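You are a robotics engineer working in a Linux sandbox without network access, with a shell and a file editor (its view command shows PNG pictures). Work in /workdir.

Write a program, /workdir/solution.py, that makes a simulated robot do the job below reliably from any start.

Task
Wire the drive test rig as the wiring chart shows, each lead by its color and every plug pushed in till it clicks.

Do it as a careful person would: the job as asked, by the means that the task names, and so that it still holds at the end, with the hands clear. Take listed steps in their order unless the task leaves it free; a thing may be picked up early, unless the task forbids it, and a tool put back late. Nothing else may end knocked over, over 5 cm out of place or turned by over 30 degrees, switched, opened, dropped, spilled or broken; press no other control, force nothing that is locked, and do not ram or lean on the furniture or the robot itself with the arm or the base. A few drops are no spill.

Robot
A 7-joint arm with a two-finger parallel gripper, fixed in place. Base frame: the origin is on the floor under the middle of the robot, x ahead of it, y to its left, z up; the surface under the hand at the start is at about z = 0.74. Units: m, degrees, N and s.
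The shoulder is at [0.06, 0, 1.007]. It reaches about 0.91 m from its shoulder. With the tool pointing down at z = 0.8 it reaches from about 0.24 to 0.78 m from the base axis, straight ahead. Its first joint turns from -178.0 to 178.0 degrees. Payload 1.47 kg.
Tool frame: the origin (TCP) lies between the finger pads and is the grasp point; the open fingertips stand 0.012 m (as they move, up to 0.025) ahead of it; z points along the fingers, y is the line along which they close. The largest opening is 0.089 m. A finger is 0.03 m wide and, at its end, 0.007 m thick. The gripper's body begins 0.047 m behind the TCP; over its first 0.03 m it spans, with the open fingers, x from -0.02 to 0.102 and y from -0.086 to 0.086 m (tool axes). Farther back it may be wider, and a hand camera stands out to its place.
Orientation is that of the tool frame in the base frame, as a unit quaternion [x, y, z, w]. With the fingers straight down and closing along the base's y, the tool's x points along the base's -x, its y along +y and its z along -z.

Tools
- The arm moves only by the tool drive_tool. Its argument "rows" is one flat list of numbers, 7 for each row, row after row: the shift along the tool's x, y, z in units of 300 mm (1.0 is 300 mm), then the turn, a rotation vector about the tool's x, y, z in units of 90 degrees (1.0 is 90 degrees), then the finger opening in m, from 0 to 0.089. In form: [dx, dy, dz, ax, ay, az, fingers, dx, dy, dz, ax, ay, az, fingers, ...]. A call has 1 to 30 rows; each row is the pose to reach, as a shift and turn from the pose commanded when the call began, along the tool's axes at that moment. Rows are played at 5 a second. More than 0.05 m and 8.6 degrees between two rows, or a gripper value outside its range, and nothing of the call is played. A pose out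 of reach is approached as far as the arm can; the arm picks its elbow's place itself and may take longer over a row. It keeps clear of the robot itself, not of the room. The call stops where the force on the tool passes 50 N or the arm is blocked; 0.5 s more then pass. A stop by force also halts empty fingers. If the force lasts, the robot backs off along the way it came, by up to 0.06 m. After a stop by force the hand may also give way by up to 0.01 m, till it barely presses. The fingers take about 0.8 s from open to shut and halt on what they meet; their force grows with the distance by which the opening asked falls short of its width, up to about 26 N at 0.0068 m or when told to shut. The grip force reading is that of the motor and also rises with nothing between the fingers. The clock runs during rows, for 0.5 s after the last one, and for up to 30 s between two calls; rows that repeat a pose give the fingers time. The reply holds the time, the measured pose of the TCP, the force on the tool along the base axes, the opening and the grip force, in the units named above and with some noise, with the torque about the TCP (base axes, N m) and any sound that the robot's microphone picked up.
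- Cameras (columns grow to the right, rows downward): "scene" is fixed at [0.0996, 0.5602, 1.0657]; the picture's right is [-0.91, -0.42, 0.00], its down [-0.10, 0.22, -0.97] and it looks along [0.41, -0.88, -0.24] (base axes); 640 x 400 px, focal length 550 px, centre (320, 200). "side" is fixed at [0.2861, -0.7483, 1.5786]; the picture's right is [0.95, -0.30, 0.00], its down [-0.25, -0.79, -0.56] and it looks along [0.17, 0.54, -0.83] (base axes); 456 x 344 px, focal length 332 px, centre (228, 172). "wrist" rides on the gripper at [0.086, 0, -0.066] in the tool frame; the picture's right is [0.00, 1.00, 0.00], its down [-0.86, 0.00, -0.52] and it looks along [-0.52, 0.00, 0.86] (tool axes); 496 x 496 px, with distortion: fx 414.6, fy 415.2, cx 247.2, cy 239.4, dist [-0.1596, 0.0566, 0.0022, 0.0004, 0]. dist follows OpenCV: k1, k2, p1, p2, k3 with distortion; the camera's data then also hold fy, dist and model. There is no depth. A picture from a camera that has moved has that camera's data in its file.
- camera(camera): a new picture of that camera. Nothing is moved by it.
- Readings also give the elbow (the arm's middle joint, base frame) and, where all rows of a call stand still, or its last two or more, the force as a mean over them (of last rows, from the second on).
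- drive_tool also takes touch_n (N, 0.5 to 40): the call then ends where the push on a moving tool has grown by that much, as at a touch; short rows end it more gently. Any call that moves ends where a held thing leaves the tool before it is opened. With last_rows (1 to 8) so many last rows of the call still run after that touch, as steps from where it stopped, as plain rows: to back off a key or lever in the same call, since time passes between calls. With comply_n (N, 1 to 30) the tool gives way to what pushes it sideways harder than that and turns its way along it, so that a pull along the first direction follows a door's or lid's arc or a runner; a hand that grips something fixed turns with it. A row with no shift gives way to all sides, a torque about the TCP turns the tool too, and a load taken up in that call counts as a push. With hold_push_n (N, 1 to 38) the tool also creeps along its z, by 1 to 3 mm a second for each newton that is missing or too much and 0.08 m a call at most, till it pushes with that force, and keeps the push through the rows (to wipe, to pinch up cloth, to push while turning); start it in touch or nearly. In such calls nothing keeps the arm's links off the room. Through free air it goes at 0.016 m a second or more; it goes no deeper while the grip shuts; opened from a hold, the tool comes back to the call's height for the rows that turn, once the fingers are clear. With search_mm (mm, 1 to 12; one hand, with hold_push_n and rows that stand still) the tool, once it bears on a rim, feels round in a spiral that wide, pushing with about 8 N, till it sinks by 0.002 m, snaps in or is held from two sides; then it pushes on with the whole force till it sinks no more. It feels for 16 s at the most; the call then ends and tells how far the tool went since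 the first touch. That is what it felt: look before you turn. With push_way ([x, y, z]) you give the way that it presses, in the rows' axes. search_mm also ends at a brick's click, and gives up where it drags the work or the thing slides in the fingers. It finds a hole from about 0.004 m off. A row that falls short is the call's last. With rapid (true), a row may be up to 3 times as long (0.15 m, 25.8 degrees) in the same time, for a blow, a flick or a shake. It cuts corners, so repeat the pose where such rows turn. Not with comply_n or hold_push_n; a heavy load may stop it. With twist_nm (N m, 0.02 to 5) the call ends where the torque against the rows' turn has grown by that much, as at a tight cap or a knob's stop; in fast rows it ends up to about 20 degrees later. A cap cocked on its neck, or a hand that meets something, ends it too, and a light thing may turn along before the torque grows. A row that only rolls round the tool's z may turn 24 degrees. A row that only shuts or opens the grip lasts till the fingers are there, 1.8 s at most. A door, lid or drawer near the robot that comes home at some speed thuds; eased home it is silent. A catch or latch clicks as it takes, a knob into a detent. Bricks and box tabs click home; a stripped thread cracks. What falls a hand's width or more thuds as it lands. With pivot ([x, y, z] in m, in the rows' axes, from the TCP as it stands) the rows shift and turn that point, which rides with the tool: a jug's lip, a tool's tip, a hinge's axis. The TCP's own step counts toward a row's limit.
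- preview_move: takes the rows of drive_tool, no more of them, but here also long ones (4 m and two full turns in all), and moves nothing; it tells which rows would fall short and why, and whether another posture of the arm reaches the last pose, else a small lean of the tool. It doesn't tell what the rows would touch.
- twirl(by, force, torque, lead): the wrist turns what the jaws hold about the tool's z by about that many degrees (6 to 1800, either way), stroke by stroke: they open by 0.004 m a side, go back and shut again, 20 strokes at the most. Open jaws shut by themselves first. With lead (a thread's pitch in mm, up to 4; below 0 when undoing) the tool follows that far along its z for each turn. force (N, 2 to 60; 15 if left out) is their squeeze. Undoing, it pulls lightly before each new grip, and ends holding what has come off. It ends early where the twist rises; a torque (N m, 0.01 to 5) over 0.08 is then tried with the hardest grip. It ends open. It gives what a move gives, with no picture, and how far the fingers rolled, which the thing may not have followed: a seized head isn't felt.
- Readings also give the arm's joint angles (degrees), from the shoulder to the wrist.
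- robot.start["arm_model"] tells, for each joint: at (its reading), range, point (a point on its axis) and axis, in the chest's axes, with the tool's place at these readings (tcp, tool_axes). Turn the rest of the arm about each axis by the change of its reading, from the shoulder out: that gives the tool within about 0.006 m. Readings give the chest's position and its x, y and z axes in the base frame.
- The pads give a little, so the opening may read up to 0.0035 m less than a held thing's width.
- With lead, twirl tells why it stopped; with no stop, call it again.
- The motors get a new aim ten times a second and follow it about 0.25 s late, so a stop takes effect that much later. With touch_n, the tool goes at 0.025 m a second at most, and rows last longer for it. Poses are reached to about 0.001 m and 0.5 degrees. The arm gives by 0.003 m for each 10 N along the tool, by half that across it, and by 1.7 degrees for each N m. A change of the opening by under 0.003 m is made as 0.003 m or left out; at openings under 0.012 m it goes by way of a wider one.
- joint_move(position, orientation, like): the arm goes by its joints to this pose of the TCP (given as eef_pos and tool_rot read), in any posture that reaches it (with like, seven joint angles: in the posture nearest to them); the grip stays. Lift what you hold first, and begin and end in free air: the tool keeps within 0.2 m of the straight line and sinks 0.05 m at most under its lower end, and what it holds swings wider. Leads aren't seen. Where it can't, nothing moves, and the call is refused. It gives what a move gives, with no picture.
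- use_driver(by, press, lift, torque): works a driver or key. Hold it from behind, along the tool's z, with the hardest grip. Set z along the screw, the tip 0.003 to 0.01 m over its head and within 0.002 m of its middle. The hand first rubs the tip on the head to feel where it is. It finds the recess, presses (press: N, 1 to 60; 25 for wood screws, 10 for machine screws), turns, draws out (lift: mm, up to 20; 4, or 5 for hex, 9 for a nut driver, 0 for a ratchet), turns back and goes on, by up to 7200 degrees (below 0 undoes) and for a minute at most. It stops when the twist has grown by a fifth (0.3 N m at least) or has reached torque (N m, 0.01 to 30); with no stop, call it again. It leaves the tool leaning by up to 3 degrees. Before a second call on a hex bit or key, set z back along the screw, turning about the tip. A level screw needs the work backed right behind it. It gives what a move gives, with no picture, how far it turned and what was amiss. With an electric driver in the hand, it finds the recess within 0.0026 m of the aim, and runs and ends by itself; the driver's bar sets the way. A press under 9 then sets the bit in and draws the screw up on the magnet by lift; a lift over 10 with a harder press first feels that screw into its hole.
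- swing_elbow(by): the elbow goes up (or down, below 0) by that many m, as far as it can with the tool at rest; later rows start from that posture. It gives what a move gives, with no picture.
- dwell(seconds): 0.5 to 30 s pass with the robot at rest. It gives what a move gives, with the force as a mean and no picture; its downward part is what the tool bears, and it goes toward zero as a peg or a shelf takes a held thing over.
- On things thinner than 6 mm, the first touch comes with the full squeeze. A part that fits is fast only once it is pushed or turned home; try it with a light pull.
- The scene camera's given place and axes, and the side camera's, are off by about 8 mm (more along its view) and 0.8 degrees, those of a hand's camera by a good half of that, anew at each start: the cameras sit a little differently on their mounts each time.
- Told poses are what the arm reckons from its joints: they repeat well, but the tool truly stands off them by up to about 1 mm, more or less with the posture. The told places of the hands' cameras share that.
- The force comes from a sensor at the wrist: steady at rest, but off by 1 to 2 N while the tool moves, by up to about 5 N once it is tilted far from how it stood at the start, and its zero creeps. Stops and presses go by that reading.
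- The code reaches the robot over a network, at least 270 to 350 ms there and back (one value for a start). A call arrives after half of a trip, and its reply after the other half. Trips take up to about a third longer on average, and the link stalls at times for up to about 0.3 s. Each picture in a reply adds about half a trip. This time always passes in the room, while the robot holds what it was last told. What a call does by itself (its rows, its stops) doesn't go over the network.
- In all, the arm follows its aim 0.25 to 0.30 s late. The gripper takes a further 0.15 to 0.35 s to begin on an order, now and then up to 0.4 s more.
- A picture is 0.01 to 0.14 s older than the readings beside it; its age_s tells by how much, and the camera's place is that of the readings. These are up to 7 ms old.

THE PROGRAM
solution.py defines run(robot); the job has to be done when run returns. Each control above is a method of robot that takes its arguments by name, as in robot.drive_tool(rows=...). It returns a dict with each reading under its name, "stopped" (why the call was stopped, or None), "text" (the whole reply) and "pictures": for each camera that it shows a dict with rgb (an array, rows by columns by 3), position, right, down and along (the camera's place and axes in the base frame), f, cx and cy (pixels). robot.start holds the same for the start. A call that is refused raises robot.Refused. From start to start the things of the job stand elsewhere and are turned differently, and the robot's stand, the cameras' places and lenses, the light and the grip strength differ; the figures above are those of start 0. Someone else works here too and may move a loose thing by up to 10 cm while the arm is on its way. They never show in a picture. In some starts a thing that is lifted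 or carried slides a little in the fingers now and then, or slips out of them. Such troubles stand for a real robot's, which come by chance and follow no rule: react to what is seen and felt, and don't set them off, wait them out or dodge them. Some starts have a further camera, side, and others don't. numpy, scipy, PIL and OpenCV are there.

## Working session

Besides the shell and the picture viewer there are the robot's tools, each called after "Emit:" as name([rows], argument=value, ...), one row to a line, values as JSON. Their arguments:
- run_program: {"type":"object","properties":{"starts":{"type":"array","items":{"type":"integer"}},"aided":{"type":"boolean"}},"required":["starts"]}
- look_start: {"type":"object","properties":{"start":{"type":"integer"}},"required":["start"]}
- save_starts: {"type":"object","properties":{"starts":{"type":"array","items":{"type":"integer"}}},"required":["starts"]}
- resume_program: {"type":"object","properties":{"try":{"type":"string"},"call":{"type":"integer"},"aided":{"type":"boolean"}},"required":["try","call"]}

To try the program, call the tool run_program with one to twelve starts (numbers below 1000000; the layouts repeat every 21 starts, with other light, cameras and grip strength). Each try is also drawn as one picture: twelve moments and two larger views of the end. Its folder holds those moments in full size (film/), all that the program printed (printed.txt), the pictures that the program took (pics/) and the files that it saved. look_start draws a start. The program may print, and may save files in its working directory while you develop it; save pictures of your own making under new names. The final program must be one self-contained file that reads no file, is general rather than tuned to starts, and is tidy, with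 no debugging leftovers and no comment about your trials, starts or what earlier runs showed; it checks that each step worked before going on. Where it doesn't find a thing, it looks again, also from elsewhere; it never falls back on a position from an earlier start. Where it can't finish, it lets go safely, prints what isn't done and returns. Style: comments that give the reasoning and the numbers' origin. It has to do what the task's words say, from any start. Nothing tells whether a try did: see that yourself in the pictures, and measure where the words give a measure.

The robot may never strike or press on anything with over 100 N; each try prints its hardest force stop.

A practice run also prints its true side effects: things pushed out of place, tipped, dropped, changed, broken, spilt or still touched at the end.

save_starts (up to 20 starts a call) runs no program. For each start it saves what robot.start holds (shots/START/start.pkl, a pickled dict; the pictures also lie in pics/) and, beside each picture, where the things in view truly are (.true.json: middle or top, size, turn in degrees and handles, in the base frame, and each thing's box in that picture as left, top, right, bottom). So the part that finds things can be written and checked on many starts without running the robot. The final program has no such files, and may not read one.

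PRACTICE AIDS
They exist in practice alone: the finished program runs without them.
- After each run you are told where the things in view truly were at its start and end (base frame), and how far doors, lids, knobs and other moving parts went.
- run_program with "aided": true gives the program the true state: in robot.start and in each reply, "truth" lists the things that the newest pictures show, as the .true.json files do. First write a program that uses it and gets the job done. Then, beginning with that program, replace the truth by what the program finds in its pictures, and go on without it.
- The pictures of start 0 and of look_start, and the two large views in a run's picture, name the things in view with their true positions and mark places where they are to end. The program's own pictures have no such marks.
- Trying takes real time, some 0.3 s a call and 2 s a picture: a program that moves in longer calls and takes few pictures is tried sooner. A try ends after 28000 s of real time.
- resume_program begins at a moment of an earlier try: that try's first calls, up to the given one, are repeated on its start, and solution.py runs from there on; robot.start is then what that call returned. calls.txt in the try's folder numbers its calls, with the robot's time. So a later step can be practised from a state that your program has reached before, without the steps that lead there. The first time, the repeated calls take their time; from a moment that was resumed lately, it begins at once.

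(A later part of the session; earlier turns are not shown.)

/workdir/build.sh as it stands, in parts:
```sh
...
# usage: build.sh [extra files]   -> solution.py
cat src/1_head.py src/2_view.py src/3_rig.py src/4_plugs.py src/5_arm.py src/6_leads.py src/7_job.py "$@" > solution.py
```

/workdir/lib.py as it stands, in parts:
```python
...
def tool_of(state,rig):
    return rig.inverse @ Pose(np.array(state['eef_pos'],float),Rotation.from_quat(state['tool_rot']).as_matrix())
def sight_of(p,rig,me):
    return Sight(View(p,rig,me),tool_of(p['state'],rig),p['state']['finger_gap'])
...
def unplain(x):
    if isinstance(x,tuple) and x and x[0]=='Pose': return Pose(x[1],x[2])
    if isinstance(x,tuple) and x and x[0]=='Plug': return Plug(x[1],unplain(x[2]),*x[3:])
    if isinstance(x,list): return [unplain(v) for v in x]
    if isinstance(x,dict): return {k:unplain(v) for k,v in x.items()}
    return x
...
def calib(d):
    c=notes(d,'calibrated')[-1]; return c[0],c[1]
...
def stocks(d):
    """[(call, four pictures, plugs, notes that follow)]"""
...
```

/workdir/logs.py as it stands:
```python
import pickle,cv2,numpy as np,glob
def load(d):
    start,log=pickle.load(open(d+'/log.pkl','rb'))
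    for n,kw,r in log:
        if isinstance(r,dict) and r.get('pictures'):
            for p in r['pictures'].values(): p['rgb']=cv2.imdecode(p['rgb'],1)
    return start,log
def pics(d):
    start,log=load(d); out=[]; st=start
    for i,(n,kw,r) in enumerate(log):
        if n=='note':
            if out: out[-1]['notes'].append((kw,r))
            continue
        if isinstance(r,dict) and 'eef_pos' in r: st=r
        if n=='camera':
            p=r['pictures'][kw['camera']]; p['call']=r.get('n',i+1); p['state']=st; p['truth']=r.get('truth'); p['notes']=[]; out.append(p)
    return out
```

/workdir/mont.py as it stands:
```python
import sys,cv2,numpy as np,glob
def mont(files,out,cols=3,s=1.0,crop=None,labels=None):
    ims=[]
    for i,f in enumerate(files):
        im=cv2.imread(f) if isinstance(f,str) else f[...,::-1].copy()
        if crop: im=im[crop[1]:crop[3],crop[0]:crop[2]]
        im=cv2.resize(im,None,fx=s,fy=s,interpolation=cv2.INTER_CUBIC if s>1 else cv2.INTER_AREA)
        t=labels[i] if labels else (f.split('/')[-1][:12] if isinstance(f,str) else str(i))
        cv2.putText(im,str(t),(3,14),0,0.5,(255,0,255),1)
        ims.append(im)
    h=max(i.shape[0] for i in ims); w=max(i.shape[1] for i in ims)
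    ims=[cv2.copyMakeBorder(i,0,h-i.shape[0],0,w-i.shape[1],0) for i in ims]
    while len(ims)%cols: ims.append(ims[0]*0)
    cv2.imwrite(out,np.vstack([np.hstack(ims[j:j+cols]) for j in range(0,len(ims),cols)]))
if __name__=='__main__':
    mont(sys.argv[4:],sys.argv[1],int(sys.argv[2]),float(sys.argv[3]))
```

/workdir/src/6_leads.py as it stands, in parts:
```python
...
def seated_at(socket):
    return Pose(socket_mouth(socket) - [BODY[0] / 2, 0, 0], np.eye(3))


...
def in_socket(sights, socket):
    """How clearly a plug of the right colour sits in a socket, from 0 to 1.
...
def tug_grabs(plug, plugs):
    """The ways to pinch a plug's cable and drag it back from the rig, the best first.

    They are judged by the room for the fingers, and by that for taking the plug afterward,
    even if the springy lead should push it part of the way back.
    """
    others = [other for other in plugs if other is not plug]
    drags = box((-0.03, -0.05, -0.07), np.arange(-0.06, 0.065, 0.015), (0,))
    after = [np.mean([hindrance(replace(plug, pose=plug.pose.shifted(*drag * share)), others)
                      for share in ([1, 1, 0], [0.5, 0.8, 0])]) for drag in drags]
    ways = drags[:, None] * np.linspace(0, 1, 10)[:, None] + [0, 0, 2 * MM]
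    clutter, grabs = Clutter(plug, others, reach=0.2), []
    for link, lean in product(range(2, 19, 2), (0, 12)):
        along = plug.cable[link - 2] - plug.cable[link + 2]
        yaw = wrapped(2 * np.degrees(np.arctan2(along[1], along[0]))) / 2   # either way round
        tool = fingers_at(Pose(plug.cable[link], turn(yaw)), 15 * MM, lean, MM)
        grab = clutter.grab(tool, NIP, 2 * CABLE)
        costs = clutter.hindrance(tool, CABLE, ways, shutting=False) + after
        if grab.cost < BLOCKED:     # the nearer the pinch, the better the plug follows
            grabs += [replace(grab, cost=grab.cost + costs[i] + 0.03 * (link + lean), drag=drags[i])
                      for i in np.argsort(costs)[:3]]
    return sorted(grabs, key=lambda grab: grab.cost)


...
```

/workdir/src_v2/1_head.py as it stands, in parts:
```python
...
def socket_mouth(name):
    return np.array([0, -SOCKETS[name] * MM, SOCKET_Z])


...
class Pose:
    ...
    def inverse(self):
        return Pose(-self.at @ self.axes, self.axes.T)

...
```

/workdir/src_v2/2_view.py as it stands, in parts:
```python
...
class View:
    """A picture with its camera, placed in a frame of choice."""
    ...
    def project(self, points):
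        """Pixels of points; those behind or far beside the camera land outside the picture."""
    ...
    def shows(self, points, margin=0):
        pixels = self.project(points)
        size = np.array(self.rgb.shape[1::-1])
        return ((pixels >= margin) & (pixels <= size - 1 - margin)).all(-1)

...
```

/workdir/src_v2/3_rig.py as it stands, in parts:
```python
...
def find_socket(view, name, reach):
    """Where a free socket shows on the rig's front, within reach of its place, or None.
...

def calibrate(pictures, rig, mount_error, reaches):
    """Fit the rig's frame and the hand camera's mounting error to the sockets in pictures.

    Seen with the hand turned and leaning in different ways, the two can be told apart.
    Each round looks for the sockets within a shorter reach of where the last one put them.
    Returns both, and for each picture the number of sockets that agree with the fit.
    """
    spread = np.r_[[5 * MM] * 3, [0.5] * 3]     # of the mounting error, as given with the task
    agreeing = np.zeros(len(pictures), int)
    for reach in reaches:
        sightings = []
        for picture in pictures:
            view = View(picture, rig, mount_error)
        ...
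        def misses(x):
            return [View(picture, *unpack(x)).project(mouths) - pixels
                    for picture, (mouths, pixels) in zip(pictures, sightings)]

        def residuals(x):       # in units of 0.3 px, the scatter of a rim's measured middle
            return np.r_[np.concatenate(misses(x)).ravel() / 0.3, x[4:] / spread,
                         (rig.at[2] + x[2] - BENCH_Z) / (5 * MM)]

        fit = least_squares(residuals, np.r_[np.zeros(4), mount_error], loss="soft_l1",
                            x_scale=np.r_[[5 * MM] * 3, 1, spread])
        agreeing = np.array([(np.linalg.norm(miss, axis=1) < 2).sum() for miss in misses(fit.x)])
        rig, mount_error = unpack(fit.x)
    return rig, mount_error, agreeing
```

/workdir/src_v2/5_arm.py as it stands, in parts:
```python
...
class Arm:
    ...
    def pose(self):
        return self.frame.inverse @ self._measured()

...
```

```bash
cd /workdir && python3 - <<'EOF'
s=open('src/6_leads.py').read()
s=s.replace("box((-0.03, -0.05, -0.07), np.arange","box((-0.045, -0.07), np.arange")
open('src/6_leads.py','w').write(s)

s=open('src/3_rig.py').read()
s=s.replace('''def calibrate(pictures, rig, mount_error, reaches):
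    """Fit the rig's frame and the hand camera's mounting error to the sockets in pictures.

    Seen with the hand turned and leaning in different ways, the two can be told apart.
    Each round''','''def calibrate(pictures, rig, mount_error, reaches, centred=()):
    """Fit the rig's frame and the hand camera's mounting error to the sockets in pictures.

    Seen with the hand turned and leaning in different ways, the two can be told apart, though
    poorly sideways.  That is settled by plugs held in the middle of the fingers: `centred`
    lists a picture, such a plug's place in the base frame and the column where it showed.
    Each round''')
s=s.replace('''            return np.r_[np.concatenate(misses(x)).ravel() / 0.3, x[4:] / spread,
                         (rig.at[2] + x[2] - BENCH_Z) / (5 * MM)]
''','''            columns = [View(picture, IDENTITY, x[4:]).project(point)[0] - column
                       for picture, point, column in centred]
            return np.r_[np.r_[np.concatenate(misses(x)).ravel(), columns] / 0.3, x[4:] / spread,
                         (rig.at[2] + x[2] - BENCH_Z) / (0.5 * MM)]
''')
open('src/3_rig.py','w').write(s)
EOF
cat > t_cal.py <<'EOF'
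# offline: running calibration against where the tool stood at each snap
from lib import *
import time
for d in sorted(glob.glob('runs/012*')):
    rig0,me0=calib(d); start,log=load(d)
    P=pics(d); C=[p for p in P if p['call']<45][4:10]
    ev=[]; st=start; pic=None
    for name,kw,r in log:
        if name=='note':
            r=unplain(r)
            if kw=='connect': sock=r[0]
            if kw=='held': held=r
            if kw=='mouth': cur=(sock,pic,held)
            if kw=='push' and 'snap' in str(r[3]): ev.append((*cur,st))
        elif isinstance(r,dict):
            if 'eef_pos' in r: st=r
            if name=='camera': pic=r['pictures']['wrist']
    rig,me,ag=calibrate(C,rig0,me0,[3*MM]); cen=[]; E0=[];E1=[]; t=time.time()
    for sock,pic,(seen,fit,step,tool,grip),st in ev:
        col=View(pic,rig0,me0).project(seen.pose.at)[0]
        cen.append((pic,(rig0@tool)(tool.inverse(seen.pose.at)*[1,0,1]),col)); C.append(pic)
        rig,me,ag=calibrate(C,rig,me,[4*MM],cen)
        for E,g in ((E0,rig0),(E1,rig)): E.append(((tool_of(st,g)@grip).at-seated_at(sock).at)/MM)
    E0,E1=np.array(E0),np.array(E1)
    print(d[5:],'z',round(rig.at[2]/MM,1),'me',((me-me0)[:3]/MM).round(1),'dyaw %.2f'%(rig.yaw-rig0.yaw),'t %.1f'%(time.time()-t),ag[6:])
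    print('    old mean',E0.mean(0).round(1),'sd',E0.std(0).round(1),' new mean',E1.mean(0).round(1),'sd',E1.std(0).round(1),'first',E1[0].round(1))
    lows=[]
    for x in stocks(d)[1::2]:
        S=[sight_of(p,rig,me) for p in x['pics']]
        lows+=[(round(float(in_socket(S,p.socket)),2),p.colour) for p in x['plugs'] if p.socket]
    print('    lowest evidence',sorted(lows)[:4])
EOF
python3 t_cal.py
```

```text
012_start0 z 740.4 me [ 0.3  0.  -0.2] dyaw 0.07 t 2.2 [2 3 2 2 0 1 1 3 1 1 1]
    old mean [ 0.4  0.3 -0. ] sd [1.1 0.3 0.3]  new mean [0.3 0.2 0. ] sd [0.9 0.3 0.4] first [-0.5 -0.   0.2]
    lowest evidence [(0.77, 'black'), (0.82, 'black'), (0.85, 'black'), (0.85, 'green')]
012_start1 z 739.3 me [-2.3  0.5  0.3] dyaw -0.15 t 2.4 [3 2 1 1 3 1 1 1 2 3 1 1]
    old mean [-0.1 -2.  -0.1] sd [0.8 0.4 0.3]  new mean [ 0.1 -0.4  0. ] sd [0.5 0.4 0.3] first [-0.1 -0.9  0.3]
    lowest evidence [(0.79, 'black'), (0.83, 'black'), (0.84, 'green'), (0.86, 'green')]
012_start12 z 739.6 me [-0.1  0.  -0.2] dyaw -0.05 t 2.4 [1 3 3 1 2 2 2 1 3 2 1 1]
    old mean [ 0.2 -0.3 -0.3] sd [0.7 0.3 0.3]  new mean [ 0.3 -0.1 -0.4] sd [0.6 0.3 0.3] first [ 0.6 -0.1 -0.7]
    lowest evidence [(0.86, 'green'), (0.87, 'black'), (0.88, 'black'), (0.88, 'black')]
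012_start3 z 739.8 me [-0.  -0.2  0.3] dyaw -0.07 t 2.7 [2 2 1 2 2 2 1 2 1 1 3 1 1]
    old mean [ 0.3  0.6 -0.3] sd [0.8 0.3 0.5]  new mean [ 0.2  0.2 -0.4] sd [0.7 0.3 0.5] first [0.8 0.5 0. ]
    lowest evidence [(0.73, 'black'), (0.73, 'black'), (0.75, 'black'), (0.75, 'black')]
012_start4 z 739.7 me [-0.3  0.8 -0.4] dyaw 0.13 t 2.7 [3 2 3 2 1 1 2 1 3 1 2 1 1]
    old mean [-0.5  0.3 -0. ] sd [0.8 0.4 0.4]  new mean [-0.   0.3 -0.3] sd [0.7 0.4 0.4] first [-0.5  0.7  0.3]
    lowest evidence [(0.63, 'black'), (0.66, 'black'), (0.66, 'black'), (0.68, 'black')]
012_start5 z 739.5 me [-1.6  1.2 -0.5] dyaw 0.19 t 3.5 [3 2 1 3 2 2 1 2 1 1 3 1]
    old mean [-0.3 -0.3 -0.2] sd [0.8 0.4 0.3]  new mean [-0.1  0.  -0.7] sd [0.5 0.4 0.3] first [-0.3  0.5 -0.3]
    lowest evidence [(0.73, 'black'), (0.75, 'black'), (0.76, 'black'), (0.77, 'black')]
012_start8 z 739.9 me [ 0.3 -0.3 -0.1] dyaw -0.14 t 3.2 [2 1 3 2 2 1 1 1 1 1 2 2 1 1]
    old mean [ 1.  -0.7 -0.1] sd [0.7 0.4 0.3]  new mean [ 0.5 -0.3 -0.1] sd [0.5 0.4 0.4] first [ 1.1 -0.9 -0.1]
    lowest evidence [(0.63, 'black'), (0.63, 'black'), (0.76, 'black'), (0.77, 'black')]
012_start9 z 743.3 me [ 2.6  0.7 -2.3] dyaw 0.07 t 2.9 [0 0 0 0 1 2 1 1 0 3 1 1]
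    old mean [-0.8  2.9 -0.3] sd [1.  0.7 0.5]  new mean [-0.5  0.7 -1.4] sd [0.9 1.  0.7] first [-1.9  3.  -0.3]
    lowest evidence [(0.59, 'black'), (0.66, 'black'), (0.85, 'orange'), (0.86, 'green')]
```

```bash
cd /workdir && cat > t_cal9.py <<'EOF'
from lib import *
import sys
for d in sys.argv[1:]:
    rig0,me0=calib(d); P=pics(d); C=P[4:10]
    H=[p for p in P if len(p['notes'])>1 and p['notes'][1][0]=='mouth']
    print(d,rig0.at,rig0.yaw,me0)
    for p in C+H:
        v=View(p,rig0,me0); out=[]
        for n in SOCKETS:
            if v.shows(socket_mouth(n),30) and np.linalg.norm(socket_mouth(n)-v.pose.at)<0.3:
                m=find_socket(v,n,6*MM)
                if m is not None: out.append('%d:(%.1f,%.1f)'%(SOCKETS[n],*((m-socket_mouth(n))[1:]/MM)))
        t=tool_of(p['state'],rig0)
        print(p['call'],(t.at/MM).round(),round(t.yaw),[round(q) for q in p['state']['joint angles']],' '.join(out))
EOF
python3 t_cal9.py runs/012_start9; python3 - <<'EOF'
import pickle,glob,json,numpy as np
for f in sorted(glob.glob('/workdir/shots/*/pics/*scene.true.json'))[:30]:
    t=json.load(open(f)); t=t if isinstance(t,list) else t.get('things',t)
    print(f.split('/')[3],sorted({round(x['centre'][2],4) for x in t if x['name'].endswith('plug')}),end='; ')
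EOF
```

```text
runs/012_start9 [0.562 0.4   0.742] -0.22395417418785005 [-0.001  0.001 -0.002 -0.269  0.21   0.754]
15 [ -32. -137.  118.] 0 [143, -40, -103, 122, -71, 52, -101] 72:(0.9,0.1) 112:(0.6,0.0) 152:(0.5,0.0) 211:(0.3,-0.0)
18 [ -35. -219.  114.] 25 [121, -48, -95, 129, -68, 50, -139] 72:(0.2,-0.3) 112:(-0.0,-0.2) 152:(-0.1,-0.2) 211:(-0.2,-0.1) 251:(-0.0,-0.1) 291:(0.0,-0.1)
21 [ -25. -238.  114.] 0 [132, -47, -101, 115, -52, 66, -126] 152:(-0.2,0.2) 211:(-0.2,0.2) 251:(-0.2,0.2) 291:(-0.1,0.1)
24 [ -36. -258.  114.] -25 [124, -33, -99, 128, -60, 52, -92] 211:(0.2,-0.2) 251:(-0.0,-0.2) 291:(-0.2,-0.1) 352:(-0.2,-0.1)
27 [ -61. -238.  109.] 0 [113, -22, -93, 144, -96, 30, -81] 152:(0.7,0.1) 211:(0.5,0.2) 251:(0.5,0.2) 291:(0.5,0.2)
30 [ -29. -338.  118.] 0 [100, -35, -92, 138, -67, 38, -124] 251:(-0.2,-0.1) 291:(-0.3,-0.0) 352:(-0.2,-0.0) 414:(-0.0,0.1)
52 [ -52. -152.   63.] 0 [51, 23, -23, 118, 14, 41, -160] 72:(2.1,-2.3) 152:(1.0,-2.3) 211:(0.3,-2.3)
83 [ -54. -414.   63.] 0 [-34, 13, 32, 133, -12, 36, -173] 352:(1.2,-1.0) 414:(1.0,-1.2) 494:(1.0,-1.4)
115 [ -55. -212.   64.] 0 [-122, -20, 145, 124, 19, 40, -170] 211:(1.8,-0.1) 291:(1.4,-0.5)
147 [ -54. -112.   64.] 0 [-16, 39, 55, 111, -40, 52, -120] 112:(0.5,-2.1)
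180 [-50. -73.  63.] 0 [-16, 50, 64, 104, -52, 61, -111] 0:(0.9,-2.0) 72:(0.3,-2.3)
244 [-52. -72.  63.] 0 [-21, 65, 77, 102, -67, 73, -105] 0:(0.7,-1.9) 72:(0.4,-2.2)
276 [-53.   0.  64.] 0 [-10, 80, 87, 89, -80, 87, -101] 0:(-0.4,-2.9)
340 [-52.   0.  63.] 0 [-9, 92, 99, 88, -93, 99, -100] 0:(-0.5,-3.1)
399 [-52.  -1.  64.] 0 [-8, 97, 104, 89, -97, 103, -101] 0:(-0.4,-3.3)
458 [-52.  -0.  63.] 0 [-8, 97, 104, 89, -98, 103, -101] 0:(-0.8,-3.7)
527 [ -52. -353.   63.] 0 [-68, 97, 100, 125, -90, 102, -124] 291:(-0.3,-1.1) 352:(-0.3,-1.4)
643 [ -55. -455.   63.] 0 [-82, 95, 99, 126, -89, 100, -136] 454:(-0.4,-1.3) 534:(-0.4,-1.7)
722 [ -55. -251.   64.] 0 [-55, 69, 87, 122, -74, 77, -115] 251:(0.2,-1.1)
828 [ -53. -494.   63.] 0 [102, -33, -112, 128, -44, 47, -160] 494:(-0.5,0.3)
860 [ -52. -599.   64.] 0 [-85, 39, 66, 121, -47, 52, -172] 534:(0.1,-0.2) 599:(-0.0,-0.3) 671:(0.5,-0.6)
894 [ -51. -671.   63.] 0 [-3, 26, -30, 115, 18, 43, 137] 671:(0.5,-0.9)
926 [ -52. -534.   67.] 0 [11, 16, -28, 128, 11, 38, 155] 534:(0.8,-1.2)
0 [0.746, 0.747]; 1 [0.746]; 10 [0.746]; 11 [0.746]; 12 [0.746, 0.747, 0.748]; 13 [0.746]; 14 [0.746]; 15 [0.746]; 16 [0.746, 0.747]; 17 [0.746]; 18 [0.746, 0.747]; 19 [0.746]; 2 [0.746]; 20 [0.746]; 21 [0.746, 0.747]; 22 [0.746]; 23 [0.746]; 3 [0.746, 0.747]; 4 [0.746]; 42 [0.746, 0.747]; 43 [0.746]; 5 [0.746]; 6 [0.746, 0.747]; 7 [0.746, 0.747]; 8 [0.746]; 9 [0.746]; 
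```

```bash
cd /workdir && python3 - <<'EOF'
s=open('src/3_rig.py').read()
a=s.index("        def residuals(x):       # in units of 0.3 px"); b=s.index("        fit = least_squares(residuals, np.r_[np.zeros(4)")
s=s[:a]+'''        def residuals(x):
            # A rim's middle is measured to 0.3 px, but the arm's own error, up to a millimetre,
            # shifts all of a picture's rims alike.
            rims = [np.vstack([(miss - miss.mean(0)) / 0.3, miss.mean(0) / SIG])
                    for miss in misses(x) if len(miss)]
            columns = [View(picture, IDENTITY, x[4:]).project(point)[0] - column
                       for picture, point, column in centred]
            return np.r_[np.vstack(rims).ravel(), np.divide(columns, SC), x[4:] / spread,
                         (rig.at[2] + x[2] - BENCH_Z) / (SZ * MM)]

'''+s[b:]
s=s.replace("def calibrate(","SIG, SC, SZ = 1.5, 1.0, 1.0\ndef calibrate(")
open('src/3_rig.py','w').write(s)
EOF
cat > t_cal.py <<'EOF'
from lib import *
import lib,time
D=[]
for d in sorted(glob.glob('runs/012*')):
    rig0,me0=calib(d); start,log=load(d)
    P=pics(d); C=[p for p in P if p['call']<45][4:10]
    ev=[]; st=start; pic=None
    for name,kw,r in log:
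        if name=='note':
            r=unplain(r)
            if kw=='connect': sock=r[0]
            if kw=='held': held=r
            if kw=='mouth': cur=(sock,pic,held)
            if kw=='push' and 'snap' in str(r[3]): ev.append((*cur,st))
        elif isinstance(r,dict):
            if 'eef_pos' in r: st=r
            if name=='camera': pic=r['pictures']['wrist']
    D.append((d,rig0,me0,C,ev))
for lib.SIG,lib.SC,lib.SZ in [(0.3,0.5,1),(1,0.5,1),(2,0.5,1),(1,0.5,0.5)]:
  print(lib.SIG,lib.SC,lib.SZ); A=[];F=[];Z=[];Hy=[];Hx=[]
  for d,rig0,me0,C,ev in D:
    C=list(C); rig,me,ag=calibrate(C,rig0,me0,[3*MM]); cen=[]; E=[]; z0=rig.at[2]
    for i,(sock,pic,(seen,fit,step,tool,grip),st) in enumerate(ev):
        col=View(pic,rig0,me0).project(seen.pose.at)[0]; pt=(rig0@tool)(tool.inverse(seen.pose.at)*[1,0,1])
        if i==0: Hy.append((View(pic,IDENTITY,me).project(pt)[0]-col)*0.3)
        cen.append((pic,pt,col)); C.append(pic)
        rig,me,ag=calibrate(C,rig,me,[4*MM],cen)
        E.append(((tool_of(st,rig)@grip).at-seated_at(sock).at)/MM)
    A+=E; F.append(E[0]); Z.append((z0,rig.at[2]))
  A=np.array(A); print('  rms',np.sqrt((A**2).mean(0)).round(2),'max',abs(A).max(0).round(1),'first y',np.array(F)[:,1].round(1),'\n  lateral before',np.round(Hy,1),'\n  z',(np.array(Z).T/MM-740).round(1).tolist())
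EOF
python3 t_cal.py
```

```text
0.3 0.5 1
  rms [0.7  0.51 0.72] max [1.8 2.2 2.1] first y [-0.1 -0.2 -0.   0.5  0.8  0.5 -0.8  1.7] 
  lateral before [-0.1 -2.2 -0.3  0.7 -0.4 -1.1 -0.   1.3] 
  z [[0.6, -0.3, -0.5, -0.1, -0.3, -1.2, -0.0, 1.3], [0.6, -0.6, -0.4, -0.3, -0.1, -0.7, 0.1, 3.1]]
1 0.5 1
  rms [0.74 0.52 0.66] max [1.7 2.1 1.6] first y [-0.2  0.1 -0.   0.6  0.9  0.6 -0.8  1.6] 
  lateral before [-1.  -1.9 -0.6  1.3 -0.3 -1.1 -0.2  0.7] 
  z [[0.8, -0.3, -0.4, 0.0, -0.1, -1.4, 0.2, 1.0], [0.7, -0.4, -0.4, 0.0, 0.3, -0.7, 0.5, 1.9]]
2 0.5 1
  rms [0.89 0.55 0.71] max [1.9 2.1 1.7] first y [-0.4 -0.1 -0.1  0.8  0.9  0.5 -0.9  1.6] 
  lateral before [-1.3 -1.8 -0.6  1.4 -0.2 -1.2 -0.3  0.6] 
  z [[0.9, -0.1, -0.4, 0.1, -0.1, -1.3, 0.0, 0.8], [0.6, -0.1, -0.5, 0.1, 0.5, -0.6, 0.5, 1.3]]
1 0.5 0.5
  rms [0.76 0.52 0.65] max [1.7 2.1 1.4] first y [-0.3  0.1 -0.   0.6  0.9  0.6 -0.8  1.6] 
  lateral before [-1.  -1.9 -0.6  1.3 -0.3 -1.1 -0.2  0.7] 
  z [[0.4, -0.1, -0.2, 0.0, -0.1, -0.7, 0.1, 0.5], [0.4, -0.2, -0.3, 0.0, 0.2, -0.4, 0.2, 1.4]]
```

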